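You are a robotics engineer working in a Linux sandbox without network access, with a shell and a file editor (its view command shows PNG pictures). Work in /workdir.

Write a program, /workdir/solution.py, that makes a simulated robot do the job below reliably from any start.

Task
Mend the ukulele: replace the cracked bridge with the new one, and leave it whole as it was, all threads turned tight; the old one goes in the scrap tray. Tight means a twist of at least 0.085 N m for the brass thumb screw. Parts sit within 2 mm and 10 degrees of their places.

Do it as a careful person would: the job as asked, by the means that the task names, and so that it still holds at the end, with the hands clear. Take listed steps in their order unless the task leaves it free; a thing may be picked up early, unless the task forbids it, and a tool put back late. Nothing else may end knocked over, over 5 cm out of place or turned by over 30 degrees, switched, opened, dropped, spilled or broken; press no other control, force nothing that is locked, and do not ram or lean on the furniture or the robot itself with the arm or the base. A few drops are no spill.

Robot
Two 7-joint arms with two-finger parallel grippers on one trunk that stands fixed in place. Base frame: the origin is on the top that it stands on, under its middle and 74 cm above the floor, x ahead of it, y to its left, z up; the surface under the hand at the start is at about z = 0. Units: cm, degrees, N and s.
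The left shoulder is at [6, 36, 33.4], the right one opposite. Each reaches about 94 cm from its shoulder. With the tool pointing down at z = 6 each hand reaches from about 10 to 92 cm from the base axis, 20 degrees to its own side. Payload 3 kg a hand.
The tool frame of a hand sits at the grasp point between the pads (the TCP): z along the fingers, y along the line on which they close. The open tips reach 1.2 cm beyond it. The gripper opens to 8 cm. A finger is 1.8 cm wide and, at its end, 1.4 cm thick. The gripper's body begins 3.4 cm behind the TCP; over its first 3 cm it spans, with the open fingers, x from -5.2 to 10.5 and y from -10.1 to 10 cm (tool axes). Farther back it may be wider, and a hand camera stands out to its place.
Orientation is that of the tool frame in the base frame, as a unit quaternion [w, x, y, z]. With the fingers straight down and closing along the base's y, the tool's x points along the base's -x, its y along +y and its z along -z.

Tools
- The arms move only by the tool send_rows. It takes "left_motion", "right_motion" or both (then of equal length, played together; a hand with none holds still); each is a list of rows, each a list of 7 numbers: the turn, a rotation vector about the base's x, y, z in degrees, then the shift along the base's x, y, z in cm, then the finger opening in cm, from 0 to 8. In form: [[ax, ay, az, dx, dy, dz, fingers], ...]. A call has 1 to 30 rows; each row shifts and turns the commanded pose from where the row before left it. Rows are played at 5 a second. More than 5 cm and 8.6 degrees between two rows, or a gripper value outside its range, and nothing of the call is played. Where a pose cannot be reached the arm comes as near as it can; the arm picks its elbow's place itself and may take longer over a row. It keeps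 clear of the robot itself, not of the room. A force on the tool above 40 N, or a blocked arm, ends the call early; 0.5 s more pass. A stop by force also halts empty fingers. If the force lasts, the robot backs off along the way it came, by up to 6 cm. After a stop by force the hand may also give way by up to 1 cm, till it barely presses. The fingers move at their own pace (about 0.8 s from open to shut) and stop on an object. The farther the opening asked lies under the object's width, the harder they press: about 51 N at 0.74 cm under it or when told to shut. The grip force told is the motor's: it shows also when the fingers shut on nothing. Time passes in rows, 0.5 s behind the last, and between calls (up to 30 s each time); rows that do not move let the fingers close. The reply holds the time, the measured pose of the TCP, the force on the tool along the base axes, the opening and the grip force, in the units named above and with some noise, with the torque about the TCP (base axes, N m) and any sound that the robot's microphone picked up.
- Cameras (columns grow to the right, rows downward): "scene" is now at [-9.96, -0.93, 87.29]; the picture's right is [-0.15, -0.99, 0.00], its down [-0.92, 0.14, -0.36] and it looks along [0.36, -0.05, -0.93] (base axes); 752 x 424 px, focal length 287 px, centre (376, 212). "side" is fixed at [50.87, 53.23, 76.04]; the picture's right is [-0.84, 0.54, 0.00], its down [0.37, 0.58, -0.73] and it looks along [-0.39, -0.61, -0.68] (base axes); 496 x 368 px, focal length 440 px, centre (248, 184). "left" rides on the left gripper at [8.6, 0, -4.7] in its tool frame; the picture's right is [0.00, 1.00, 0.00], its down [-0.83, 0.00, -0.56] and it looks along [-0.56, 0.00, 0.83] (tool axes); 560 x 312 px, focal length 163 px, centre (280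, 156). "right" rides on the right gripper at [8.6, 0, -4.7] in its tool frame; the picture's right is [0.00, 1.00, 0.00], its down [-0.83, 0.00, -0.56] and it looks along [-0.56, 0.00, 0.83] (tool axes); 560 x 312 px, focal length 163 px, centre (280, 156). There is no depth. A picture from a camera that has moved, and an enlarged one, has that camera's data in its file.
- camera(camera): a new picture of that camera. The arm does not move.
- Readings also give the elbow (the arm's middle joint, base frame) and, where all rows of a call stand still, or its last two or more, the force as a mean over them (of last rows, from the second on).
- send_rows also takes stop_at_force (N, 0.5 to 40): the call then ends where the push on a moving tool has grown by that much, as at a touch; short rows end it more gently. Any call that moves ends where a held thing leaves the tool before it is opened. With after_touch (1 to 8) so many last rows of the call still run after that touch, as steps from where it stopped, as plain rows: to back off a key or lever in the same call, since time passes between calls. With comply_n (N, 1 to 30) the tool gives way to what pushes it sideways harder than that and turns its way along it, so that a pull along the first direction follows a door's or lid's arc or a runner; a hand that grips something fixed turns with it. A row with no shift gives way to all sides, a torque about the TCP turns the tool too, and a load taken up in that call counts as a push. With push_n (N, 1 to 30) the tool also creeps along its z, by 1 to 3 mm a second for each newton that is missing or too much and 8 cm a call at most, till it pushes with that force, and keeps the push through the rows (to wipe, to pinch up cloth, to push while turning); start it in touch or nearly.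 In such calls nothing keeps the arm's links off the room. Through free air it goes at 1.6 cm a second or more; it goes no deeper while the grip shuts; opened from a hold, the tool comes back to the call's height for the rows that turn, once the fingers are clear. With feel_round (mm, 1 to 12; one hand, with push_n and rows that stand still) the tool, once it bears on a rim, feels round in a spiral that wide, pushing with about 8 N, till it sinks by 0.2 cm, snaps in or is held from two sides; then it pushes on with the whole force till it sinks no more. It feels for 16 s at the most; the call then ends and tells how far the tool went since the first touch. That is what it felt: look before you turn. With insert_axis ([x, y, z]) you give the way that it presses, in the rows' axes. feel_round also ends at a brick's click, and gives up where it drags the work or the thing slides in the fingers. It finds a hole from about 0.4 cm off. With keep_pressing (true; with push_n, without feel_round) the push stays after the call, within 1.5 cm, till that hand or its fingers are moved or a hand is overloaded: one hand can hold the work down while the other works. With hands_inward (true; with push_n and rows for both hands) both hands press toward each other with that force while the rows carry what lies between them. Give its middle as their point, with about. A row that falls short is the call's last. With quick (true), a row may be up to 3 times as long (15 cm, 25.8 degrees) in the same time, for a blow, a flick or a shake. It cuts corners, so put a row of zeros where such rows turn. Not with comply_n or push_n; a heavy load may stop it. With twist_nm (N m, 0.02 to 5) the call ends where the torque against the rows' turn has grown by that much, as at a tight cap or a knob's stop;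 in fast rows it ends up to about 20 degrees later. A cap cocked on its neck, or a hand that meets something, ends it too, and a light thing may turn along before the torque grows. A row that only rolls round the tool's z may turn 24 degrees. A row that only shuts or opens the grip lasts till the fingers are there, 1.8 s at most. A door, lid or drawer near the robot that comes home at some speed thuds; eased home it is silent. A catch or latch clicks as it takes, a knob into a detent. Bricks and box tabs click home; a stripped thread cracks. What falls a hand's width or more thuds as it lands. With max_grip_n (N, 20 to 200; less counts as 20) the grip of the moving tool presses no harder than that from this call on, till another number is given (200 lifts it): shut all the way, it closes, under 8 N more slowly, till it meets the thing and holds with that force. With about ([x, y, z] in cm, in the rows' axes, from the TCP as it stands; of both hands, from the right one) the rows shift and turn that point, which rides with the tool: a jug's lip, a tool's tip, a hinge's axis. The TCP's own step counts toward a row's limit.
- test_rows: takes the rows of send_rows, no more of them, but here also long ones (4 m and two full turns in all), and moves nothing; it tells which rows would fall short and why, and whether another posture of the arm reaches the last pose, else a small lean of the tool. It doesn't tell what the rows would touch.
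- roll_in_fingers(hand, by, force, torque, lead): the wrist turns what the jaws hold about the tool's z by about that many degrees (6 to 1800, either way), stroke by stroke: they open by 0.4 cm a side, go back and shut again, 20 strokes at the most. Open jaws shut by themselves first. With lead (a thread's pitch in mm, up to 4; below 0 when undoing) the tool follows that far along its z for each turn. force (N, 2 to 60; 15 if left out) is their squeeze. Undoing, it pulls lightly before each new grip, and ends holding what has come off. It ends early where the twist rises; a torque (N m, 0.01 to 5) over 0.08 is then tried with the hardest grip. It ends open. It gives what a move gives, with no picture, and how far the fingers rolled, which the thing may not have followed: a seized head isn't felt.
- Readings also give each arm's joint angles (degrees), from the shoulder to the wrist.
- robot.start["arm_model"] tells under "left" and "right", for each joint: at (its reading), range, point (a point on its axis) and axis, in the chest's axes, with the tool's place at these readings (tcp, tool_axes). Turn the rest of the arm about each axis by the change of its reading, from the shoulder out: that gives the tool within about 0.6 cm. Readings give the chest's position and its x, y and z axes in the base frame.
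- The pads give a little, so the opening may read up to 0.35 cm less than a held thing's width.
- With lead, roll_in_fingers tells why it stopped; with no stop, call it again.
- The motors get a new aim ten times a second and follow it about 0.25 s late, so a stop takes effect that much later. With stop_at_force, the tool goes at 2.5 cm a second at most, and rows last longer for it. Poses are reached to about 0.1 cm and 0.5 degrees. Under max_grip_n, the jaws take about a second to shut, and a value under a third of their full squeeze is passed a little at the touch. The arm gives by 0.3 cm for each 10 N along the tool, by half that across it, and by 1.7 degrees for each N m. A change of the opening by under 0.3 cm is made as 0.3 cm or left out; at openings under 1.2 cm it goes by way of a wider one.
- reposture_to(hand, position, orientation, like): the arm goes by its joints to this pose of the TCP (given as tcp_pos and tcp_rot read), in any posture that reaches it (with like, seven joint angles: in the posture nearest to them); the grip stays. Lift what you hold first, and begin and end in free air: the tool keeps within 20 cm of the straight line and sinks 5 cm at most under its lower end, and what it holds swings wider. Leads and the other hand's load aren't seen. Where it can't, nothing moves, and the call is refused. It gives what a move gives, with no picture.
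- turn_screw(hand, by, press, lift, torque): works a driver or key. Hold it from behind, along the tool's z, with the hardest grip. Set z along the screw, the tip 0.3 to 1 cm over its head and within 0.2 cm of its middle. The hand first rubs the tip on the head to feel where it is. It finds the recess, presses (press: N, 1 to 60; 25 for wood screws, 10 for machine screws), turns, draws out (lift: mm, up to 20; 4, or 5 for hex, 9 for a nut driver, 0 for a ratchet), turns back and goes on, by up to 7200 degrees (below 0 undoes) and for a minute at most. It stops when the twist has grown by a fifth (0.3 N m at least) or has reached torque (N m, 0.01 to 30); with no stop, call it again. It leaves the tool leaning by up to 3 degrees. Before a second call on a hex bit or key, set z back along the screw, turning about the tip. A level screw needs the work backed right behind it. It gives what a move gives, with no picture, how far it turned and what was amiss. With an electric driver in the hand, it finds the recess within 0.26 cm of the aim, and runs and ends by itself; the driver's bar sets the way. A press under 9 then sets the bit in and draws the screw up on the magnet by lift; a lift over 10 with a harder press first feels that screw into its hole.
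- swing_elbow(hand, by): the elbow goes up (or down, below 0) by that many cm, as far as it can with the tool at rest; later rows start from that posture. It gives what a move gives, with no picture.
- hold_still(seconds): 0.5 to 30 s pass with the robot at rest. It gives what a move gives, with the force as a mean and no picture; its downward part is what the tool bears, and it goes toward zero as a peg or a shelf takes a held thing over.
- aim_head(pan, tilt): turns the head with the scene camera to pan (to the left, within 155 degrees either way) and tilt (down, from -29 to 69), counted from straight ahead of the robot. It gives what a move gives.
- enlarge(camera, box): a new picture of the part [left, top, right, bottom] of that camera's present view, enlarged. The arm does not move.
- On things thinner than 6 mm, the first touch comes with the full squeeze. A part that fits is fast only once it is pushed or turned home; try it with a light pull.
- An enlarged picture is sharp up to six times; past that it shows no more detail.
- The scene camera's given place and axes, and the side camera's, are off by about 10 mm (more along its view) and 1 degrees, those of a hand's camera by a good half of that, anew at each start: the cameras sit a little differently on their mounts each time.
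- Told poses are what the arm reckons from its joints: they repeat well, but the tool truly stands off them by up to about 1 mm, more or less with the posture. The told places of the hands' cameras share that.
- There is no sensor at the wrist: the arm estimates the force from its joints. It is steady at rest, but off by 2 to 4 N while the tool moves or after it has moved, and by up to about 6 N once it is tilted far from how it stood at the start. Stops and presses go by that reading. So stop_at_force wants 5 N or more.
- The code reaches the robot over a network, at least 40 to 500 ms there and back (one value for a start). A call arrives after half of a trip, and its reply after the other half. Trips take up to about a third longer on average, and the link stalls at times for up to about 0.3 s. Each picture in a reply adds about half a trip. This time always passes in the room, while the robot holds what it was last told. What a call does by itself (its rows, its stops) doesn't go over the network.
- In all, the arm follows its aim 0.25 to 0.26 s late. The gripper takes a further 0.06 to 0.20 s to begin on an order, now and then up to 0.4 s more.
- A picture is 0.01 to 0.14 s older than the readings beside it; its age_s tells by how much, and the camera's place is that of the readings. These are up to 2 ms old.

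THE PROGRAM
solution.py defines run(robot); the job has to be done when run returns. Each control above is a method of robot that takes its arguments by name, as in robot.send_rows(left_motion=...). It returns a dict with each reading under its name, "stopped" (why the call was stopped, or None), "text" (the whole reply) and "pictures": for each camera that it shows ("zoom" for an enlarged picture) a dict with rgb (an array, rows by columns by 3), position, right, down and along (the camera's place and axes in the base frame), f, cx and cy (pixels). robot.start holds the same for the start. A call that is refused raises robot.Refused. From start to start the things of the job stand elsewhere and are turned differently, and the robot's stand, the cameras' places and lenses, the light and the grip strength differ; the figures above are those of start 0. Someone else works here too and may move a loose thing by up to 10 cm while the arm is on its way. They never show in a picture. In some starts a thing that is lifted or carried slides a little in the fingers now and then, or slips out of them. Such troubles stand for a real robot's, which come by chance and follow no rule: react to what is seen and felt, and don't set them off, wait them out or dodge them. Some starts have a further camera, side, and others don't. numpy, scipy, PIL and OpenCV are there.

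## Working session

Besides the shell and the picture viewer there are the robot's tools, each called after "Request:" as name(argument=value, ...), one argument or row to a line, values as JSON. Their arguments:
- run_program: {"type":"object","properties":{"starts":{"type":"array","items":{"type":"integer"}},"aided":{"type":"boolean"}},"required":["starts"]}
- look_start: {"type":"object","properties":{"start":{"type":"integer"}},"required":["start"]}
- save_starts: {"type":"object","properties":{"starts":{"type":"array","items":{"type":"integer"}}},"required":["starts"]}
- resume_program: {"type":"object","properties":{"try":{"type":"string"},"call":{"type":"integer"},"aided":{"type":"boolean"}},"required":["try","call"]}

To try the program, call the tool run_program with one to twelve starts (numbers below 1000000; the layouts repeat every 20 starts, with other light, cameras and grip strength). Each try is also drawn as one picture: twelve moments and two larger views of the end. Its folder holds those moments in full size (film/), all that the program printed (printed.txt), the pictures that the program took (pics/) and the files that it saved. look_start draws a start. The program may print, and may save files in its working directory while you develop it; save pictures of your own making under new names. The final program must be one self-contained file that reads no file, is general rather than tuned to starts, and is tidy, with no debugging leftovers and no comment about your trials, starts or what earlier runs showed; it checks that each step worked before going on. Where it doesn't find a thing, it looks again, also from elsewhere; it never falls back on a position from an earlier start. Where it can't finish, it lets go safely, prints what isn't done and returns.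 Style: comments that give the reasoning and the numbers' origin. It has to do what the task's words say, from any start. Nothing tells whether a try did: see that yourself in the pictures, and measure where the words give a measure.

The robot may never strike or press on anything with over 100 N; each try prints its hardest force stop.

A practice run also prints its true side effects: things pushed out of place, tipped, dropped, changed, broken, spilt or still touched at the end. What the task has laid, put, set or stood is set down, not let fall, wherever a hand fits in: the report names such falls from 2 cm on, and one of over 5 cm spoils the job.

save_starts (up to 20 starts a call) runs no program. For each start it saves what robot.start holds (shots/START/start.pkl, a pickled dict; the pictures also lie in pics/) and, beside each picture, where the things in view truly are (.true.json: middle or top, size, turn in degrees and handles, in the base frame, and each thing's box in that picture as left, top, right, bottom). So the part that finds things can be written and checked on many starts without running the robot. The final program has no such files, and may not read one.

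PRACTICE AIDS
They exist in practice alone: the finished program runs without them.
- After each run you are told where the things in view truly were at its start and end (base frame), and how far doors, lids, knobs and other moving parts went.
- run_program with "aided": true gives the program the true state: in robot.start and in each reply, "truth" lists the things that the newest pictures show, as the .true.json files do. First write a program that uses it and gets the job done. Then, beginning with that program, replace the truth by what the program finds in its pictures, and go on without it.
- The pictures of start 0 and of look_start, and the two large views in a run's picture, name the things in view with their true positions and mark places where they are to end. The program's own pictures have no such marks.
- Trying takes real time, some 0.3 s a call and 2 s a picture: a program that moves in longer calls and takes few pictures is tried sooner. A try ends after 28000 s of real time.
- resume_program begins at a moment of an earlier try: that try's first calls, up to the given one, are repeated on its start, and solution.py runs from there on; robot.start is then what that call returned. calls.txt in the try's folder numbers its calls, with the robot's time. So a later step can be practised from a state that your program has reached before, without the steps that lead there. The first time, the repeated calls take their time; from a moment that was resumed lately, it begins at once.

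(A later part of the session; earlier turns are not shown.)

```bash
cd /workdir && cat src/b_vision.py
```

```text
# ----------------------------------------------------------------------------------------- shapes
# An edge is an array of rows (point, direction).

def ring(r, z, x=0.0, y=0.0, n=40, arc=(0, 360)):
    a = np.radians(arc[0] + (np.arange(n) + 0.5) / n * (arc[1] - arc[0]))
    return np.c_[x + r * np.cos(a), y + r * np.sin(a), np.full(n, z), -np.sin(a), np.cos(a), 0 * a]


def line(a, b, spacing):
    a, b = np.array(a, float), np.array(b, float)
    length = np.linalg.norm(b - a)
    n = max(1, round(length / spacing))
    points = a + np.outer((np.arange(n) + 0.5) / n, b - a)
    return np.c_[points, np.tile((b - a) / length, (n, 1))]


def frame(hx, hy, z, spacing, corner=0.0):
    """A level rectangle, without its rounded corners."""
    return np.vstack([line((s * hx, corner - hy, z), (s * hx, hy - corner, z), spacing) for s in (1, -1)]
                     + [line((corner - hx, s * hy, z), (hx - corner, s * hy, z), spacing) for s in (1, -1)])


def grid(xs, ys, zs):
    return np.array(np.meshgrid(xs, ys, zs), float).reshape(3, -1).T


def in_box(points, low, high):
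    return np.all((points > low) & (points < high), axis=-1)


class Shape:
    """A part's edges in its own frame, with the drums (r, z0, z1) and boxes that can hide them.

    Fine edges lie under a millimetre apart and count in close-ups only.
    """

    def __init__(self, edges, radius, drums=(), boxes=(), fine=(), silhouette=False, tolerance=0.03):
        self.edges, self.fine, self.tolerance = np.vstack(edges), fine, tolerance
        self.radius, self.drums, self.boxes = radius, drums, boxes
        # Where along a ray to look for matter. A silhouette's edges have none behind them either.
        self.probes = np.outer((1, -1) if silhouette else 1, np.geomspace(0.08, 8, 24)).ravel()

    def outline(self, view, pose):
        """The edges that the camera would see with the part at this pose."""
        eye = pose.inv().apply(view.eye)
        if eye[2] < 0.1 * np.linalg.norm(eye) and not self.drums:       # edge-on, a flat part matches any line
            return self.edges[:0]
        edges = [self.edges, *(self.fine if view.scale(pose.p) > 30 else ())]
        for r, z0, z1 in self.drums:
            if np.hypot(*eye[:2]) > 0.4 * abs(eye[2]):      # seen from above, a drum has no flanks
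                for s in (1, -1):
                    a = np.arctan2(eye[1], eye[0]) + s * np.arccos(min(1, r / np.hypot(*eye[:2])))
                    foot = r * np.array([np.cos(a), np.sin(a)])
                    edges.append(line(at(foot, z0), at(foot, z1), 0.06 + 0.08 * r))
        edges = np.vstack(edges)
        rays = eye - edges[:, :3]
        rays /= np.linalg.norm(rays, axis=1, keepdims=True)
        way = edges[:, None, :3] + rays[:, None] * self.probes[:, None]
        hidden = view.in_fingers(pose.apply(way))
        for r, z0, z1 in self.drums:
            hidden |= (np.hypot(way[..., 0], way[..., 1]) < r) & (way[..., 2] > z0) & (way[..., 2] < z1)
        for low, high in self.boxes:
            hidden |= in_box(way, low, high)
        return edges[~hidden.any(axis=1)]


class Fallen(Shape):
    """A shape that does not stand upright; lie is its own frame in a level one on the ground."""

    def __init__(self, shape, lie):
        super().__init__([shape.edges], shape.radius + 0.5, shape.drums)
        self.lie = lie

    def outline(self, view, pose):
        edges = super().outline(view, pose * self.lie)
        return np.c_[self.lie.apply(edges[:, :3]), self.lie.apply(edges[:, 3:]) - self.lie.p]


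# Heights above the bench.
DECK_Z, PLATE_Z, RING_Z, SEAT_Z, STAND_Z, BOARD_Z = 6.1, 6.3, 5.3, 5.0, 1.6, 0.5
TRAY_RIM_Z, TRAY_FLOOR_Z = 2.2, 0.4
PLATE_DEPTH = 0.8       # from the plate's top face to its foot
EAR = 7.3               # from the plate's middle to either screw
STAND_HOLE = 2.0        # from the stand's middle to either hole
SHANK = 1.1             # a screw's length under its head

# Cover plate: origin in the middle of its top face, ears along y, strap along x.
PLATE_HOLES = [(r * np.sin(a), s * r * np.cos(a)) for s in (1, -1)
               for r, angles in ((5.2, np.arange(-60, 61, 15)), (4.0, np.arange(-45, 46, 22.5)))
               for a in np.radians(angles)]
PLATE_RIM = ([ring(6.8, 0, n=30, arc=(a - 78, a + 78)) for a in (0, 180)]
             + [ring(1.0, 0, y=s * EAR, n=6, arc=(0, s * 180)) for s in (1, -1)])
PLATE = Shape(PLATE_RIM + [ring(0.3, 0, x, y, n=8) for x, y in PLATE_HOLES], 8.3,
              boxes=[((-3.4, -1.1, 0), (3.4, 1.1, 1.4))])
DISC = Shape([ring(6.8, 0, n=60)], 6.8)      # the plate at any yaw
# The open ukulele: origin where the plate's would be. Well, thread holes and the bridge's ring.
WELL = Shape([ring(5.97, DECK_Z - PLATE_Z), ring(2.4, RING_Z - PLATE_Z), ring(2.06, RING_Z - PLATE_Z)]
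             + [ring(0.25, DECK_Z - PLATE_Z, y=s * EAR, n=16) for s in (1, -1)], 7.6)
# One ear with the nearest of the plate's holes: origin in the screw's hole, y outward.
EAR_HOLE = Shape([ring(0.3, 0), ring(1.0, 0, n=20, arc=(0, 180))]
                 + [ring(0.3, 0, x, y - EAR, n=16) for x, y in PLATE_HOLES if y > 5], 2.5)
# Thumb screw: origin under the head. HEAD is what shows of it in a hole.
HEAD_EDGES, HEAD_DRUMS = [ring(0.6, 1.0), ring(0.7, 0.9), ring(0.7, 0)], [(0.7, 0, 0.9), (0.66, 0.9, 1.0)]
HEAD = Shape(HEAD_EDGES, 1.2, HEAD_DRUMS)
SCREW = Shape(HEAD_EDGES + [ring(0.195, -1.025, n=24)], 1.2, HEAD_DRUMS + [(0.195, -1.0, 0)])
TOPPLED, UPTURNED = Fallen(SCREW, Pose(0.7 * Z - 0.5 * X, turn(90 * Y))), Fallen(SCREW, Pose(Z, turn(180 * Y)))
# Bridge: origin under the disc, saddle along x. The saddle's corners are rounded; its top has four grooves.
GROOVES = (-1.43, -0.48, 0.48, 1.43)
BRIDGE = Shape([ring(2, 0), ring(2, 0.42), frame(1.8, 0.21, 0.42, 0.25), frame(1.81, 0.25, 1.54, 0.2, corner=0.05)]
               + [line((x, y, 0.42), (x, y, 1.54), 0.4) for x in (-1.81, 1.81) for y in (-0.25, 0.25)],
               2.4, drums=[(2, 0, 0.42)], boxes=[((-1.78, -0.21, 0.42), (1.78, 0.21, 1.54))],
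               fine=[frame(0.045, 0.26, 1.57, 0.13) + (x, 0, 0, 0, 0, 0) for x in GROOVES])
# Screw stand and scrap tray: origin on the bench, long side along y.
STAND = Shape([frame(1.6, 3.5, STAND_Z, 0.4)]
              + [ring(0.29, STAND_Z, y=s * STAND_HOLE, n=12) for s in (1, -1)], 4)
HOLE = Shape([ring(0.29, 0)], 1)
TRAY = Shape([frame(3.83, 4.83, z, 0.4, corner=0.8) for z in (0, TRAY_RIM_Z)], 6.5,
             boxes=[((-3.83, -4.83, 0), (3.83, 4.83, TRAY_RIM_Z))], silhouette=True, tolerance=0.2)
# A leaflet stands like a tent: origin in the middle of its front foot, x toward its back.
LEAFLET = Shape([line((0, -21, 0), (0, 21, 0), 1.2)]
                + [line((0, y, 0), (7.3, y, 20), 1.2) for y in (21, -21)], 25, tolerance=0.6)


# ----------------------------------------------------------------------------------------- seeing

Match = namedtuple("Match", "pose support points pixels normals")
# How far a fit may move a part in x, y, z and about them.
LYING, LEVEL, FREE = (1, 1, 0, 0, 0, 10), (1, 1, 2, 0, 0, 10), (1, 1, 1, 10, 10, 10)
FAINT = 0.07            # a step of 7 % in brightness counts as half an edge; grain and noise are less


def sample(image, pixels):
    pixels = np.asarray(pixels, np.float32) - 0.5
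    return cv2.remap(image, pixels[..., 0], pixels[..., 1], cv2.INTER_LINEAR)


class View:
    """A picture with its camera; error corrects the told camera (shift and turn in its own axes)."""

    def __init__(self, picture, error, tool=None, opening=0.0):
        self.picture, self.tool, self.opening = picture, tool, opening
        told = np.array([picture[k] for k in ("right", "down", "along")], float).T
        self.eye = np.array(picture["position"], float) + told @ error[:3]
        self.axes = told @ turn(error[3:]).as_matrix()
        self.f, self.centre = picture["f"], np.array([picture["cx"], picture["cy"]])
        self.rgb = np.asarray(picture["rgb"])
        self._edges = {}

    def project(self, points):
        d = (points - self.eye) @ self.axes
        return self.centre + self.f * d[..., :2] / np.maximum(d[..., 2:], 0.5)

    def lift(self, pixels, z):
        """Where the rays through these pixels meet the height z."""
        rays = (np.asarray(pixels) - self.centre) / self.f @ self.axes[:, :2].T + self.axes[:, 2]
        return self.eye + rays * (z - self.eye[2]) / rays[..., 2:]

    def scale(self, point):
        """Pixels per cm at this point."""
        return self.f / max((point - self.eye) @ self.axes[:, 2], 3)

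    def shows(self, points, margin=2):
        return in_box(self.project(points), margin, np.array(self.rgb.shape[1::-1]) - margin)

    def redness(self):
        """The same view with only pure red showing; woods are yellowish and drop out."""
        r, g, b = np.moveaxis(self.rgb + 8.0, -1, 0)
        red = np.clip(((r - g) / (r + g) - (g - b) / (g + b) - 0.12) * 800, 0, 160).astype(np.uint8)
        view = copy.copy(self)
        view.rgb, view._edges = np.dstack([red + 60] * 3), {}
        return view

    def brass_spots(self):
        """Pixels of what is much yellower than the bench: brass is so by 0.5 or more, the woods by under 0.3."""
        yellow = np.log(cv2.GaussianBlur(self.rgb + 8.0, (0, 0), 2)) @ (-1, 2, -1)
        return cv2.connectedComponentsWithStats(np.uint8(yellow > np.median(yellow) + 0.36))[3][1:]

    def colour(self, points):
        return np.median(sample(self.rgb, self.project(points)[None])[0], axis=0) + 1.0

    def in_fingers(self, points):
        if self.tool is None:
            return np.zeros(points.shape[:-1], bool)
        x, y, z = np.moveaxis(self.tool.inv().apply(points), -1, 0)
        out = np.abs(y) - self.opening / 2
        return (np.abs(x) < 1) & (z < 1.25) & (out > -0.03) & (out < 1.5 + 0.7 * np.maximum(0, -1 - z))

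    def edges(self, blur):
        """Per pixel, from the colours' gradients g: gx^2 - gy^2, 2 gx gy, and the squared contrast
        that these are held against. That grows with the brightness, so shadows weaken no edge.
        """
        if blur not in self._edges:
            image = cv2.GaussianBlur(self.rgb.astype(np.float32), (0, 0), blur)
            gy, gx = (2.5 * blur * g for g in np.gradient(image, axis=(0, 1)))    # reads a step's height
            xx, xy, yy = ((a * b).mean(axis=2) for a, b in ((gx, gx), (gx, gy), (gy, gy)))
            self._edges[blur] = np.dstack([xx - yy, 2 * xy, xx + yy + (FAINT * (image.mean(axis=2) + 15)) ** 2])
        return self._edges[blur]

    def trace(self, shape, pose):
        """A shape's visible edge points, their pixels and the edge's normals in the picture."""
        edges = shape.outline(self, pose)
        pixels = self.project(pose.apply(edges[:, :3]))
        along = self.project(pose.apply(edges[:, :3] + 0.01 * edges[:, 3:])) - pixels
        along /= np.linalg.norm(along, axis=1, keepdims=True) + 1e-12
        return edges[:, :3], pixels, along[:, ::-1] * (1, -1)

    def across(self, pixels, normals, blur):
        """Squared contrast across the normals less that along the edge, and what it is held against."""
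        e = sample(self.edges(blur), pixels)
        nx, ny = normals.T
        return e[..., 0] * (nx * nx - ny * ny) + e[..., 1] * 2 * nx * ny, e[..., 2] + 0.01

    def sweep(self, shape, guess, radius, step, twists, plane=(X, Y)):
        """Try a grid of poses; the best of each patch of the grid, the best of all first."""
        blur = max(1.0, round(step * self.scale(guess.p)) / 2)
        plane = np.array(plane)
        half = min(7, int(np.ceil(radius / step)))
        patch = np.mgrid[-half:half + 1, -half:half + 1].reshape(2, -1).T * step @ plane
        pitch = (2 * half + 1) * step
        n = int(radius / pitch + 0.5)
        found = []
        for shift in np.mgrid[-n:n + 1, -n:n + 1].reshape(2, -1).T * pitch @ plane:
            if np.linalg.norm(shift) > radius + pitch or not self.shows(guess.p + shift):
                continue
            for twist in twists:
                pose = guess.moved(shift, twist)
                points, _, normals = self.trace(shape, pose)
                if len(points) >= 12:
                    across, total = self.across(self.project(pose.apply(points) + patch[:, None]), normals, blur)
                    score = (across / total).sum(axis=1) / (len(points) + 10)
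                    found.append((score.max(), pose.moved(patch[score.argmax()])))
        return [pose for _, pose in sorted(found, key=lambda f: -f[0])]

    def fit(self, shape, guess, freedom, reach):
        """Pull a shape onto the edges within reach of it.

        freedom is how far the pose may be off in x, y, z and about them. The match's support is
        the share of the outline that ends up lying on an edge.
        """
        freedom, change = np.array(freedom, float), np.zeros(6)
        scale = self.scale(guess.p)
        close = max(1.2, shape.tolerance * scale)
        for width in np.geomspace(max(reach * scale, 2.5 * close), 2 * close, 5):
            pose = guess.moved(*np.split(change * freedom, 2))
            points, pixels, normals = self.trace(shape, pose)
            if len(points) < 12:
                return Match(pose, 0.0, points, pixels, normals)
            steps = np.linspace(-width, width, 41)
            across, total = self.across(pixels + steps[:, None, None] * normals, normals, 1.0)
            best = (across * np.exp(-3 * (steps[:, None] / width) ** 2)).argmax(axis=0)
            each = np.arange(len(points))
            weight = np.clip(across / total, 0, 1)[best, each] * self.shows(pose.apply(points), width + 2)
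            for _ in range(8):      # the window favours near edges but must not shift them
                best = np.clip(best, 1, 39)
                best = best + np.argmax([across[best + k, each] for k in (-1, 0, 1)], axis=0) - 1
            offset = steps[best]
            slope = np.stack([((self.project(pose.moved(d[:3], d[3:]).apply(points)) - pixels) * normals).sum(axis=1)
                              for d in np.diag(freedom * 1e-3)], axis=1) * 1e3
            miss = offset
            for _ in range(4):
                w = weight / (1 + (miss / (0.5 * width)) ** 2) ** 2
                move = np.linalg.solve(slope.T * w @ slope + np.eye(6), slope.T * w @ offset - change)
                miss = offset - slope @ move
            change += move
        good = (np.abs(miss) < close) & (weight > 0.35)
        return Match(guess.moved(*np.split(change * freedom, 2)), good.sum() / (len(good) + 5),
                     points[good], (pixels + offset[:, None] * normals)[good], normals[good])

    def best(self, shape, guess, radius, step, twists, freedom, plane=(X, Y)):
        """The best match near a guess."""
        poses = self.sweep(shape, guess, radius, step, twists, plane)[:4] or [guess]
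        return max((self.fit(shape, pose, freedom, 1.5 * step) for pose in poses), key=lambda m: m.support)


def thread_offset(view, ear):
    """How far the thread lies off the middle of an ear's hole; the plate has 2 mm of play.

    Through the ear, the thread shows as a dark disc. This tries which disc explains the darkness best.
    """
    spots = grid(*[np.arange(-0.26, 0.27, 0.02)] * 2, 0)
    spots = spots[np.linalg.norm(spots, axis=1) < 0.26]
    pixels = view.project(ear + spots)
    darkness = -np.log(sample(view.rgb, pixels[None])[0].mean(axis=1) + 5)
    below, offsets = view.lift(pixels, DECK_Z) - at(ear, DECK_Z), 1.2 * spots
    inside = np.clip(np.minimum(0.25 - np.linalg.norm(below - offsets[:, None], axis=2),
                                0.3 - np.linalg.norm(below, axis=1)), -0.02, 0.02)
    inside -= inside.mean(axis=1, keepdims=True)
    return offsets[np.argmax(inside @ darkness / (np.linalg.norm(inside, axis=1) + 1e-6))]


def yaws(limit, step):
    return [a * Z for a in np.arange(-limit, limit + step / 2, step)]
```

```bash
cd /workdir && cat src/c_arm.py
```

```text
# ------------------------------------------------------------------------------------------- arms

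# Joint angles, the same for either arm. PARKED is high and off to the side, with the shoulder
# edge-on to the head camera; READY has the hand 44 cm over the middle of the bench.
PARKED = (55, -25, -100, 85, -25, 88, 0)
READY = (52, -25, 0, 128, 0, 77, 0)
TOUCH = 6               # the force reading is off by up to 4 N on the move


class Arm:
    def __init__(self, robot, name, readings):
        self.robot, self.name, self.readings = robot, name, readings
        self.side = 1 if name == "left" else -1
        self.shoulder = np.array([6, 36 * self.side, 33.4])
        self.opening = min(8.0, self.width)
        self.load = None
        self.camera_error = np.zeros(6)
        self.first_pose = self.pose

    @property
    def pose(self):
        return Pose(np.array(self.readings[self.name + "_tcp_pos"], float),
                    Rotation.from_quat(np.roll(self.readings[self.name + "_tcp_rot"], -1)))

    @property
    def width(self):
        return self.readings[self.name + "_grip_width"]

    def call(self, tool, **arguments):
        reply = getattr(self.robot, tool)(**arguments)
        self.readings.update(reply)
        if self.load and (self.width < 0.2 or "left the" in (reply["stopped"] or "")):
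            part, self.load = self.load, None
            part.lost_at = self.pose * part.held
            raise Failed(f"the {part.name} has slipped out of the fingers")
        return reply["stopped"]

    def send(self, rows, **options):
        """Play rows; tells why they were stopped, if they were."""
        for first in range(0, len(rows), 30):
            some = np.array(rows[first:first + 30], float).tolist()
            self.opening = some[-1][6]
            stopped = self.call("send_rows", **{self.name + "_motion": some}, **options)
            if stopped:
                return stopped
        return None

    def middle_yaw(self, point):
        """The hand's yaw with the last joint in mid-range; it turns 164 degrees either way."""
        x, y, _ = point - self.shoulder
        return np.degrees(np.arctan2(y, x)) - 45 * self.side

    def angles(self, pose):
        """A tool pose as the yaw that the wrist would have, then its tilt as a rotation vector."""
        yaw = nearest(Pose(pose.p, pose.R * down(0).inv()).yaw, self.middle_yaw(pose.p), 360)
        return np.r_[yaw, (pose.R * down(yaw).inv()).as_rotvec(degrees=True)]

    def strain(self, pose):
        """How far the wrist would be from mid-range."""
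        return abs(self.angles(pose)[0] - self.middle_yaw(pose.p))

    def leeway(self, pose):
        """How far the hand would be from coming too near the robot itself.

        By test_rows, flange and wrist keep 16 cm from the other arm's column, the ends of the
        hand's body 11 and the camera 12; from the slim mast they keep 7 cm less. The wrist also
        stays ahead of the mast, which the forearm has to pass.
        """
        points = pose.apply(HAND_CORNERS)[:, :2]
        column, mast = (np.linalg.norm(points - (x, y), axis=1) for x, y in ((6, -36 * self.side), (0, 0)))
        return min(*np.minimum(column, mast + 7) - (16, 16, 11, 11, 11, 11, 12), points[0, 0] - abs(points[0, 1]) / 4)

    def way(self, goals, step, twist=8):
        """Poses from the present one through the goals; the wrist never turns past its stop."""
        poses = [self.pose]
        for goal in goals:
            start = poses[-1]
            a, b = self.angles(start), self.angles(goal)
            n = int(1 + max(np.linalg.norm(goal.p - start.p) / step,
                            (abs(b[0] - a[0]) + np.linalg.norm(b[1:] - a[1:])) / twist))
            for t in np.arange(1, n + 1) / n:
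                yaw, *tilt = a + t * (b - a)
                poses.append(Pose(start.p + t * (goal.p - start.p), turn(tilt) * down(yaw)))
        return poses

    def rows(self, poses):
        return [[*(b.R * a.R.inv()).as_rotvec(degrees=True), *(b.p - a.p), self.opening]
                for a, b in zip(poses, poses[1:])]

    def shortfall(self, *goals):
        """Why the arm cannot go through these poses; empty if it can."""
        ways = (self.way(goals, 4 * coarse, 8 * coarse) for coarse in (1, 1.3, 1.7, 2.5, 4, 10))
        rows = np.array(self.rows(next(way for way in ways if len(way) <= 31))).tolist()
        text = self.robot.test_rows(**{self.name + "_motion": rows})["text"]
        return "" if "every row is in reach" in text else text

    def move(self, *goals, step=4.0):
        """Move through free air and come to rest, so that a picture may follow.

        The rows start from the measured pose, so each move also takes out the last one's error.
        """
        stopped = self.send(self.rows(self.way(goals, step)) + [[0] * 6 + [self.opening]])
        if stopped or np.linalg.norm(goals[-1].p - self.pose.p) > 1.5:
            raise Failed(f"the {self.name} arm did not get through ({stopped or 'out of reach'})")

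    def feel(self, goal, step=0.15, force=TOUCH):
        """Move until a touch; tells how far above the goal the hand is then."""
        touched = self.send(self.rows(self.way([goal], step)) + [[0] * 6 + [self.opening]], stop_at_force=force)
        left = self.pose.p[2] - goal.p[2]
        if 0.15 < left < 0.5 and not touched:       # take back a push that was too light to count as one
            self.send([[0, 0, 0, 0, 0, left, self.opening]])
        return left

    def shut(self, force):
        self.send([[0] * 7], max_grip_n=force)

    def open(self, opening):
        self.load = None
        self.send([[0] * 6 + [opening]])

    def pose_of(self, joints):
        model = self.robot.start["arm_model"][self.name]
        pose = Pose(np.array(model["tcp"], float), Rotation.from_matrix(np.transpose(model["tool_axes"])))
        for i in reversed(range(7)):
            point = np.array(model["point"][i])
            swing = turn(np.array(model["axis"][i]) * (joints[i] - model["at"][i]))
            pose = Pose(point - swing.apply(point), swing) * pose
        return pose.moved(self.readings["chest position"])

    def take_posture(self, joints, halvings=2):
        """Go by the joints; where the robot finds no way in one go, go there in halves."""
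        goal = self.pose_of(joints)
        try:
            stopped = self.call("reposture_to", hand=self.name, position=goal.p.tolist(),
                                orientation=np.roll(goal.R.as_quat(), 1).tolist(), like=list(joints))
        except self.robot.Refused:
            if not halvings:
                raise
            for part_way in (np.mean([joints, self.readings[self.name + "_joint angles"]], axis=0).tolist(), joints):
                self.take_posture(part_way, halvings - 1)
            return
        if stopped:
            raise Failed(f"the {self.name} arm did not get through ({stopped})")

    def look(self, point, radius):
        """A hand camera picture of the ball round this point."""
        first = View(self.robot.start["pictures"][self.name], self.camera_error)
        box = zoom_box(first, (self.first_pose * self.pose.inv()).apply(point), radius)
        picture = self.robot.enlarge(camera=self.name, box=box)["pictures"]["zoom"]
        return View(picture, self.camera_error, self.pose, self.width)


def zoom_box(view, point, radius):
    """The part of a view that shows a ball, enlarged no more than the six times that stay sharp."""
    size = np.array(view.rgb.shape[1::-1])
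    pixels = view.project(point + np.vstack([ring(radius, 0, n=12)[:, :3], min(radius, 2) * Z]))
    low, high = np.clip(pixels.min(axis=0), 0, size), np.clip(pixels.max(axis=0), 0, size)
    half = size / 2 * max(1 / 6, *(high - low) / size)
    middle = np.clip((low + high) / 2, half, size - half)
    return [int(round(v)) for v in (*(middle - half), *(middle + half))]


# -------------------------------------------------------------------------------------- obstacles

class Prism(namedtuple("Prism", "pose hx hy rounding top")):
    """An upright obstacle: a rectangle grown by a rounding."""

    def distance(self, points):
        out = np.abs(self.pose.inv().apply(points)[:, :2]) - (self.hx, self.hy)
        aside = np.linalg.norm(np.maximum(out, 0), axis=1) + np.minimum(out.max(axis=1), 0) - self.rounding
        return np.maximum(aside, points[:, 2] - self.top)


class Tent(namedtuple("Tent", "pose")):
    """A leaflet, 42 long, 19.3 deep and 26.5 high; it is seen from afar, hence 1.2 cm to spare."""

    def distance(self, points):
        x, y, z = self.pose.inv().apply(points).T
        return np.maximum(np.abs(y) - 21, 0.94 * np.abs(x - 9.65) + 0.342 * (z - 26.5)) - 1.2


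def ukulele_prisms(pose):
    """Lower bout, upper bout, fretboard, head, the cradle's board and pegs; the neck points along -y."""
    return [Prism(pose * level((x, y, 0)), *size) for x, y, *size in (
        (0, 1, 0, 0, 8.8, DECK_Z), (0, -10.5, 1.8, 0, 4.5, DECK_Z), (0, -21, 2.3, 11, 0, 6.8),
        (0, -36, 3.6, 5, 0, 7.2), (0, -2.2, 10, 13.8, 0, BOARD_Z),
        (7.9, 8.3, 0, 0, 1, 4.2), (-7.9, 8.3, 0, 0, 1, 4.2), (7.7, -6.4, 0, 0, 1, 4.2), (-7.7, -6.4, 0, 0, 1, 4.2))]


def tray_prisms(pose):
    return ([Prism(pose * level((x, 0, 0)), 0.2, 5, 0, TRAY_RIM_Z) for x in (3.7, -3.7)]
            + [Prism(pose * level((0, y, 0)), 4, 0.2, 0, TRAY_RIM_Z) for y in (4.7, -4.7)])


# The mast and the arms' feet. The robot keeps its hands clear of them, but not what they carry.
TRUNK = [Prism(level((0, 0, 0)), 0.5, 0, 6, 80)] + [Prism(level((3, y, 0)), 3, 0, 8.5, 40) for y in (36, -36)]


# The hand without its fingers, in the tool frame: body, the box on its back, camera, last link.
HAND = np.vstack([grid((-2, 0, 2), np.linspace(-10.2, 10.2, 17), -3.5),
                  grid((-3.1, 3.1), np.linspace(-10.2, 10.2, 9), (-7, -11.5, -15)),
                  grid(-5.5, (-1.7, 1.7), (-5, -8.9)),
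                  grid(8.6, (-1.5, 1.5), -4.7), grid((4, 6, 10, 11.4), (-1.5, 1.5), (-5.4, -9))]
                 + [ring(r, z, n=12)[:, :3] for r, z in ((4.5, -15), (6, -20), (6, -25), (6, -30))])
HAND_CORNERS = np.vstack([-21 * Z, -12 * Z, grid((-2, 2), (-10, 10), -6), (10.5, 0, -7)])


def hand_points(arm, pose, opening):
    fingers = [grid((-0.9, 0.9), np.outer((1, -1), opening / 2 + np.array([0, thick])).ravel(), z)
               for z, thick in ((1.2, 1.4), (-1, 1.5), (-2.6, 2.6))]
    inward = at(arm.shoulder - pose.p, 0) / gap(arm.shoulder, pose.p)
    wrist = pose.apply(HAND[-36:]) + 9 * inward
    return np.vstack([pose.apply(np.vstack([HAND] + fingers)), wrist])


def clearance(points, obstacles):
    return min(points[:, 2].min(), *(obstacle.distance(points).min() for obstacle in obstacles))
```

```bash
cd /workdir && cat src/d_bench.py
```

```text
# ------------------------------------------------------------------------------------------ parts

Grip = namedtuple("Grip", "pose opening width")       # the tool in the part's frame

# The fingertips reach 1.2 cm past the TCP; these heights keep them 2 to 3 mm over what is below.
SCREW_GRIP_Z, STRAP_GRIP_Z, SADDLE_GRIP_Z = 1.42, 1.5, 1.85
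SCREW_GRIPS = [Grip(Pose(SCREW_GRIP_Z * Z, down(yaw)), 3.0, 1.4) for yaw in (75, 90, 60, 105, 45, 120, 0, -60, -120)]
TOPPLED_GRIPS = [Grip(Pose(z * Z, down(yaw)), 2.2, 1.4) for z in (1.5, 1.77) for yaw in (0, 180)]
# The strap is taken in its middle; in a cramped place, the hand leans and takes it nearer an end.
PLATE_GRIPS = [Grip(Pose(np.array([x, 0, STRAP_GRIP_Z + min(abs(lean), 45 - lean) / 80]), down(yaw, lean)), 4.2, 2.2)
               for x in (0, 2.2, -2.2) for lean in (0, 15, -15, 30, 45) for yaw in (0, 180)]
# The saddle is taken by its faces if there is room for the hand, else by its ends.
BRIDGE_GRIPS = [Grip(Pose((SADDLE_GRIP_Z + abs(lean) / 100) * Z, down(yaw + half, lean)), width + 2, width)
                for lean in (0, 20, -12) for yaw, width in ((0, 0.5), (90, 3.6)) for half in (0, 180)]


# Colour tests. They get a colour divided by that of the bench next to it, which takes out light, shade and cast.
def is_pale_wood(c):
    return c[1] > 1.1 and 0.7 < c[2] / c[0] < 1.35


def is_dark(c):
    return c[1] < 0.8


def is_red(c):
    return c[0] > 1.35 * c[1] and c[2] > c[1]


def is_grey(c):
    return c[2] > 1.1 * c[0]


def is_white(c):
    return is_grey(c) and c[2] > 1.4


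class Part:
    """Something to handle: pose is where it was last seen, held where it sits in the tool frame."""

    def __init__(self, name, shape, colour=None, patch=None, grips=(), force=30, foot=0.0):
        self.name, self.shape, self.grips, self.force = name, shape, grips, force
        self.colour, self.patch = colour, patch             # a colour test and where it applies
        self.foot = foot                                    # its origin's height when it lies on the bench
        self.pose = self.held = self.grip = None
        self.lost_at = None                                 # where it slipped out of the fingers
        # For wide searches: an outline, and the yaws to try it at.
        self.rough, self.turns = (DISC, [0 * Z]) if shape is PLATE else (shape, yaws(90, 36 / shape.radius))


CARRY_Z = 13            # even a plate that has swung by 25 degrees in the fingers passes over the ukulele
# Least support of a match. Other things reach 0.3; merely confirming a known place takes less.
SEEN, CONFIRMED = 0.5, 0.38


class Bench:
    """Knows where things are, finds them again and takes the hands to them."""

    def __init__(self, robot):
        self.robot = robot
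        readings = dict(robot.start)
        self.left, self.right = Arm(robot, "left", readings), Arm(robot, "right", readings)
        self.arm = None                 # the one that is out; the other stays parked
        self.head_error = np.zeros(6)
        self.ukulele, self.leaflets = None, []
        self.plate = Part("cover plate", PLATE, is_grey, ring(6.1, 0), PLATE_GRIPS, 40, PLATE_DEPTH)
        self.new = Part("new bridge", BRIDGE, is_pale_wood, ring(1.3, 0.4), BRIDGE_GRIPS)
        self.old = Part("cracked bridge", BRIDGE, is_dark, ring(1.3, 0.4), BRIDGE_GRIPS)
        self.stand = Part("screw stand", STAND, is_pale_wood, ring(1, STAND_Z))
        self.tray = Part("scrap tray", TRAY, is_red, frame(3.4, 4.4, 1.5, 1))
        self.screws = {side: Part("thumb screw", HEAD, grips=SCREW_GRIPS) for side in (1, -1)}
        self.stray = Part("fallen thumb screw", TOPPLED, grips=TOPPLED_GRIPS, force=20)

    @property
    def parts(self):
        return [self.plate, self.new, self.old, self.stand, self.tray, *self.screws.values()]

    @property
    def load(self):
        return self.arm and self.arm.load

    # ---- head camera

    def overviews(self):
        """Pictures of the bench with both arms away: straight on, then from other head angles."""
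        for pan, tilt in ((0, 65), (20, 60), (-20, 69)):
            self.use(None)
            self.robot.aim_head(pan=pan, tilt=tilt)
            self.robot.hold_still(seconds=0.5)
            wide = View(self.robot.camera(camera="scene")["pictures"]["scene"], self.head_error)
            rows, columns = wide.rgb.shape[:2]
            yield wide, self.head_view([columns // 4, rows // 4, 3 * columns // 4, 3 * rows // 4])

    def head_view(self, box):
        return View(self.robot.enlarge(camera="scene", box=box)["pictures"]["zoom"], self.head_error)

    def find_ukulele(self):
        """The plate's holes give the ukulele's place and axis, the dark fretboard its direction."""
        for _, view in self.overviews():
            for rim in view.sweep(DISC, level(view.lift(view.centre, PLATE_Z)), 40, 0.3, yaws(0, 1))[:4]:
                match = view.best(PLATE, rim, 0.45, 0.15, yaws(90, 3), LEVEL)
                if match.support > SEEN:
                    middle = view.lift(view.project(match.pose.p), PLATE_Z)
                    neck = line((1, -12, 0.4), (1, -30, 0.4), 0.3)[:, :3]
                    self.ukulele = min((level(middle, match.pose.yaw + half) for half in (0, 180)),
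                                       key=lambda pose: view.colour(pose.apply(neck))[1])
                    self.plate.pose = self.ukulele
                    return view, match.pose
        raise Failed("the ukulele is not in sight")

    def find_leaflets(self, wide):
        """Leaflets stand beyond the ukulele; from end to end they are whiter than the bench before them."""
        self.leaflets = []
        strips = [line((0, y - 4, 0), (0, y + 4, 0), 0.5)[:, :3] for y in (-16, 0, 16)]
        for guess in wide.sweep(LEAFLET, level(at(self.ukulele.p + (15, 15, 0), 0)), 45, 0.7, yaws(24, 2))[:60]:
            if guess.p[0] < self.ukulele.p[0] or any(gap(guess.p, other.p) < 25 for other in self.leaflets):
                continue
            pose, support, *_ = wide.fit(LEAFLET, guess, LYING, 1.0)
            tints = [wide.colour(pose.apply(strip + (0.5, 0, 1.2))) / wide.colour(pose.apply(strip - 1.5 * X))
                     for strip in strips]
            if support > SEEN and all(map(is_white, tints)):
                self.leaflets.append(pose)

    def candidates(self, part, view, radius):
        """Where the part may lie, by outline and colour; not what the leaflets only picture."""
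        start = level(at((part.pose or self.ukulele).p, part.foot))
        around = ring(part.shape.radius + 1.5, 0)[:, :3]
        taken = [other.pose.p for other in self.parts if other.pose and other.shape is part.shape and other is not part]
        edges = view.redness() if part is self.tray else view
        for guess in edges.sweep(part.rough, start, radius, 0.3, part.turns)[:400]:
            sight = np.linspace(guess.p, view.eye, 30)
            if (all(gap(guess.p, p) > 1.5 for p in taken)
                    and part.colour(view.colour(guess.apply(part.patch[:, :3])) / view.colour(guess.apply(around)))
                    and all(Tent(pose).distance(sight).min() > 0 for pose in self.leaflets)):
                taken.append(guess.p)
                yield guess

    def spot(self, part, view, zoom, radius):
        """Enlarge the likeliest places, one by one, until the part is found."""
        for guess in islice(self.candidates(part, view, radius), 5):
            seen = self.see(part.shape, guess, 1.0, 90, view=zoom(guess.p, part.shape.radius + 2))
            if seen:    # every part looks the same after half a turn
                part.pose = level(seen.p, nearest(seen.yaw, (part.pose or seen).yaw, 180))
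                return True
        return False

    def survey(self, *parts):
        """Find these parts and the leaflets with the head camera; gives its wide view."""
        for wide, middle in self.overviews():
            self.find_leaflets(wide)

            def zoom(point, radius):
                return self.head_view(zoom_box(wide, point, radius))

            parts = [part for part in parts if not self.spot(part, middle, zoom, 40)]
            parts = [part for part in parts if not (part.pose and self.spot(part, zoom(part.pose.p, 22), zoom, 15))]
            if not parts:
                return wide
        raise Failed(f"the {parts[0].name} is not in sight")

    def find(self, part):
        """Look for a part that is not where it was: round about with the hand, then with the head."""
        arm = self.arm
        if not part.colour:
            raise Failed(f"the {part.name} is not where it was")
        if part.lost_at:
            part.pose = part.lost_at
            found = any(self.find_fallen(part, swing) for swing in (0, 110, -110))
        else:
            found = self.spot(part, arm.look(part.pose.p, part.shape.radius + 11), arm.look, 11)
        if not found:
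            self.survey(part)

    def find_fallen(self, part, swing):
        """A fallen part may lie flat on the bench, or askew at any height up to the ukulele's deck."""
        arm, middle = self.arm, at(part.pose.p, 3)
        self.approach([Pose(at(middle, z), down(arm.middle_yaw(middle) + k * swing))
                       for z in (19, 24) for k in (1, 0.7, 0.4)], 0, openings=[8.0] * 6, needed=False)
        view, matches = arm.look(middle, part.shape.radius + 11), []
        if self.spot(part, view, arm.look, 11):
            return True
        tilts = [0 * Z, *ring(15, 0, n=6)[:, :3], *ring(30, 0, n=12)[:, :3]]
        for ground in (BOARD_Z, 2, 3.5, SEAT_Z, DECK_Z):
            for guess in view.sweep(part.rough, level(at(middle, ground + part.foot)), 9, 0.25, part.turns)[:2]:
                close = arm.look(guess.p, part.shape.radius + 1.5)
                rim = close.best(part.rough, guess, 1.0, 0.15, tilts, FREE).pose
                matches.append(close.best(part.shape, rim, 0.5, 0.1, rim.R.apply(yaws(90, 3)), FREE))
        pose, support, *_ = max(matches, key=lambda m: m.support)
        if support > SEEN:
            part.pose = pose * level(0 * Z, 180 * (abs((part.pose.inv() * pose).yaw) > 90))
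        return support > SEEN

    # ---- hand cameras

    def see(self, shape, guess, radius=0.6, swing=0, freedom=LYING, view=None):
        """Measure a shape within radius and swing degrees of a guess; None if it is not there."""
        view = view or self.arm.look(guess.p, shape.radius + radius)
        view = view.redness() if shape is TRAY else view
        step = np.clip(radius / 7, 0.06, 0.4 if shape is TRAY else 0.2)
        match = view.best(shape, guess, radius, step, yaws(swing, min(10, 80 * step / shape.radius)), freedom)
        # Half of the tray's outline also matches when it is shifted along a side.
        least = 0.65 if shape is TRAY else SEEN if radius > 2 or swing > 45 else CONFIRMED
        return match.pose if match.support > least else None

    def calibrate(self, arm):
        """Find how the camera really sits on the hand: one plate must explain four pictures.

        Both yaw and place differ between them; with the yaw alone, a turn of the camera about the
        tool could not be told from a turn of the plate.
        """
        self.use(arm)
        shots = []
        for aside, z, swing in ((0, 21, 0), (-5, 14, 70), (0, 12, 0), (5, 14, -70)):
            point = at(self.ukulele.p + aside * Y, z)
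            self.approach([Pose(point, down(arm.middle_yaw(point) + k * swing)) for k in (1, 0.7, 0.4)], 0)
            view = arm.look(self.ukulele.p, PLATE.radius + (1 if shots else 4))
            match = max((view.best(PLATE, self.ukulele.moved(dz * Z), 4, 0.2, yaws(2, 2), FREE)
                         for dz in (-1.4, -0.7, 0, 0.7, 1.4)), key=lambda m: m.support)
            if match.support < SEEN:
                raise Failed(f"the {arm.name} hand's camera does not see the cover plate")
            self.ukulele = level(at(match.pose.p, PLATE_Z), match.pose.yaw)
            shots.append((view.picture, match))

        def misses(v):
            plate = level(at(v[6:], PLATE_Z), v[8])
            return np.concatenate([((View(picture, v[:6]).project(plate.apply(m.points)) - m.pixels)
                                    * m.normals).sum(axis=1) for picture, m in shots])

        v = least_squares(misses, np.r_[np.zeros(6), self.ukulele.p[:2], self.ukulele.yaw],
                          loss="soft_l1", f_scale=0.4).x
        arm.camera_error = v[:6]
        self.plate.pose = self.ukulele = level(at(v[6:], PLATE_Z), v[8])

    # ---- getting about

    def use(self, arm):
        """Park the arm that is out and bring out this one (or none)."""
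        if self.arm is not arm:
            if self.load:
                raise Failed(f"the {self.load.name} is still in the hand")
            if self.arm:
                self.withdraw()
                self.arm.take_posture(PARKED)
            self.arm = arm
            if arm:
                arm.take_posture(READY)

    def withdraw(self):
        """Go up to READY, which also undoes the drift of the elbow."""
        ready = self.arm.pose_of(READY)
        self.arm.move(*self.route(ready.at_height(36)) or [self.arm.pose.at_height(36)])
        self.arm.take_posture(READY)

    def obstacles(self, but=None):
        things = ukulele_prisms(self.ukulele) + [Tent(pose) for pose in self.leaflets]
        if self.tray.pose:
            things += tray_prisms(self.tray.pose)
        for part, hx, hy, rounding, top in (
                (self.stand, 1.6, 3.5, 0, STAND_Z), (self.plate, 0, 0, 6.8, 0), (self.plate, 3.4, 1.1, 0, 1.4),
                (self.new, 0, 0, 2, 1.6), (self.old, 0, 0, 2, 1.6), *((s, 0, 0, 0.7, 1) for s in self.screws.values())):
            if part.pose and part is not but and part is not self.load:
                things.append(Prism(level(part.pose.p, part.pose.yaw), hx, hy, rounding, part.pose.p[2] + top))
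        return things

    def route(self, hover, *then):
        """Poses up, across and down to hover that are clear and in reach, as is what comes then.

        Low ways come first, so that nothing has far to fall; a bow leads round the mast.
        """
        arm, things = self.arm, self.obstacles()
        for z, bow in ((CARRY_Z, 0), (CARRY_Z, 7), (CARRY_Z, 18), (20, 0), (20, 7), (36, 0)):
            start, end = (pose.at_height(max(z, pose.p[2])) for pose in (arm.pose, hover))
            yaw, *tilt = (arm.angles(start) + arm.angles(end)) / 2
            way = [start, Pose((start.p + end.p) / 2 + bow * X, turn(tilt) * down(yaw)), end, hover]
            room = [self.room_aloft(pose, things) for pose in [start] + arm.way(way, 2.0) if pose.p[2] > CARRY_Z - 0.5]
            if min(room) < min(0, room[0] - 0.3):       # a way may lead out of a tight spot, but not into one
                continue
            trouble = arm.shortfall(*way, *then)
            if not trouble:
                return way
            if "no clear posture" in trouble:
                break
        return None

    def room_aloft(self, pose, things):
        room = clearance(hand_points(self.arm, pose, self.arm.opening), things)
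        if self.load:
            room = min(room, clearance((pose * self.load.held).apply(self.load.shape.edges[:, :3]), things + TRUNK))
        return room

    def approach(self, goals, back, part=None, openings=None, needed=True):
        """Go to back cm above the first goal that has room and is in reach; tells which it is."""
        arm, things = self.arm, self.obstacles(but=part)
        openings = openings or [arm.opening] * len(goals)
        roomy = list(islice((i for i, goal in enumerate(goals) if self.has_room(goal, openings[i], things)), 80))
        for fresh in (False, True):
            if fresh and roomy:
                self.withdraw()
            for i in roomy:
                way = self.route(goals[i].moved(back * Z), goals[i])
                if way:
                    arm.opening = openings[i]
                    arm.move(*way)
                    return i
        if needed:
            raise Failed(f"the {arm.name} hand cannot get to {np.round(goals[0].p)}")
        return None

    def has_room(self, goal, opening, things):
        """The fingers are placed by sight and may come close; the rest of the hand keeps 3.5 mm."""
        points = hand_points(self.arm, goal, opening)
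        near = np.linalg.norm(points - goal.p, axis=1) < 4.5
        points[np.linalg.norm((points - self.ukulele.p)[:, :2], axis=1) < 5.8, 2] += 2      # the well is hollow
        return (self.arm.strain(goal) < 150
                and clearance(points[~near], things) > 0.35 and clearance(points[near], things) > 0.05)

    # ---- picking up and setting down

    def pick(self, part, arms):
        """Grip a loose part. It is measured anew at each stage, as it may have been moved."""
        for _ in range(6):
            grip = self.hover_over(part, arms)
            arm = self.arm
            for back, doubt in ((1.5, 1.5), (0, 0.4)):
                seen = self.see(part.shape, part.pose, doubt, 10, FREE if part.lost_at and part.pose.tilt else LYING)
                there = seen and gap(seen.p, part.pose.p) < doubt and abs((part.pose.inv() * seen).yaw) < 12
                part.pose = seen or part.pose
                goal = part.pose * grip.pose
                if not (there and self.has_room(goal, grip.opening, self.obstacles(but=part))):
                    break
                if arm.feel(goal.moved(back * Z), step=0.2 + 0.15 * back, force=8) > 0.25:
                    break
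            else:
                arm.shut(part.force)
                if -0.3 < arm.width - grip.width < 0.15:
                    part.grip, part.held, part.lost_at = grip, arm.pose.inv() * part.pose, None
                    arm.load = part
                    return
                arm.open(grip.opening)
            arm.move(arm.pose.moved(3 * Z))
            if not seen:
                self.find(part)
        raise Failed(f"the {part.name} could not be picked up")

    def hover_over(self, part, arms):
        for arm in arms:
            self.use(arm)
            # Cramped grips come last. Of each pair, the one with the wrist nearer mid-range comes first.
            grips = [grip for _, grip in sorted(enumerate(part.grips), key=lambda g: (
                -min(1.5, arm.leeway(part.pose * g[1].pose)), g[0] // 2, arm.strain(part.pose * g[1].pose)))]
            i = self.approach([part.pose * grip.pose for grip in grips], 5, part,
                              [grip.opening for grip in grips], needed=False)
            if i is not None:
                return grips[i]
        raise Failed(f"no hand can get at the {part.name}")

    def measure_load(self, shape):
        """See how the part sits in the fingers, where it may have slid or swung; tells whether it shows."""
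        arm, part = self.arm, self.arm.load
        guess = arm.pose * part.held
        view = arm.look(guess.p, shape.radius + 0.6)
        x, y, z = arm.pose.R.as_matrix().T
        match = view.best(shape, guess, 1.0, 0.07, [a * y for a in range(-28, 29, 4)], FREE, plane=(x, z))
        unmoved = view.fit(shape, guess, LYING, 0.15)
        if unmoved.support > max(CONFIRMED, match.support - 0.04):
            part.held = arm.pose.inv() * unmoved.pose
        elif match.support > CONFIRMED:
            # One picture tells depth to 2 mm only. So long as the pinched point is seen along the
            # same ray as before, its depth is left as the grip gave it.
            pinched = arm.pose.apply(0.7 * Z)
            shift = (match.pose * guess.inv()).apply(pinched) - pinched
            ray = (pinched - view.eye) / np.linalg.norm(pinched - view.eye)
            depth = ray * (shift @ ray)
            stayed = np.linalg.norm(shift - depth) < 0.1 and np.linalg.norm(depth) < 0.25
            part.held = arm.pose.inv() * match.pose.moved(-depth * stayed)
        return max(unmoved.support, match.support) > CONFIRMED

    def set_down(self, place):
        """Lower the load onto a place until it touches; tells how far above the place it stays."""
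        arm = self.arm
        goal = place * arm.load.held.inv()
        return arm.feel(goal.moved(-0.25 * Z), step=0.1) - 0.25

    def settle(self, place):
        """Set the load into its seat. If it lands on the rim, circle it there under a light push."""
        arm = self.arm
        if self.set_down(place) > 0.1:
            goal, start = place * self.load.held.inv(), arm.pose
            circles = ring(0.2, 0, n=24, arc=(0, 1080))[:, :3]
            circles[:, 2] = np.linspace(start.p[2] - goal.p[2] - 0.05, -0.05, 24)
            arm.send(arm.rows([start, *map(goal.moved, circles), goal, goal.moved(0.12 * Z)]), stop_at_force=18)
            return self.set_down(place) < 0.22      # the lowest rim, the bridge's ring, is 0.3 high
        return True

    def line_up(self, place, height):
        """Hold the load straight over its place. Coming down in steps works off the joints' slack."""
        held = self.load.held
        goal, now = place * held.inv(), self.arm.pose * held
        if now.tilt > 2:        # it has swung in the fingers: level it before it sinks
            self.arm.feel(place.at_height(now.p[2]) * held.inv(), step=0.5, force=10)
        for extra in (0.36, 0.24, 0.12, 0):
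            self.arm.feel(goal.moved((height + extra) * Z), step=0.5, force=10)
            if extra < 0.3 and gap(self.arm.pose.p, goal.p) < 0.025:
                break

    def let_go(self, back=5.0):
        arm, part = self.arm, self.arm.load
        part.pose = arm.pose * part.held
        arm.open(part.grip.width + 0.8)
        arm.move(arm.pose.moved(back * Z), step=1.5)

    def lay_down(self, places):
        """Set the load on the first place in reach. If it has swung in the fingers, the hand leans to
        level it; where there is no room for that, it is pressed flat in a slack grip.
        """
        arm, part = self.arm, self.load
        place = places[self.approach([place * part.grip.pose for place in places], 5)]
        if not (self.measure_load(part.shape) and self.can_place(place)):
            part.held = part.grip.pose.inv()
        self.line_up(place, 1.4)
        if self.set_down(place) > 0.5:
            arm.shut(20)
            arm.feel(place * part.held.inv(), force=20)
        self.let_go()

    def can_place(self, place, but=None):
        goal = place * self.load.held.inv()
        return self.has_room(goal, self.arm.width + 0.8, self.obstacles(but)) and not self.arm.shortfall(goal)
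```

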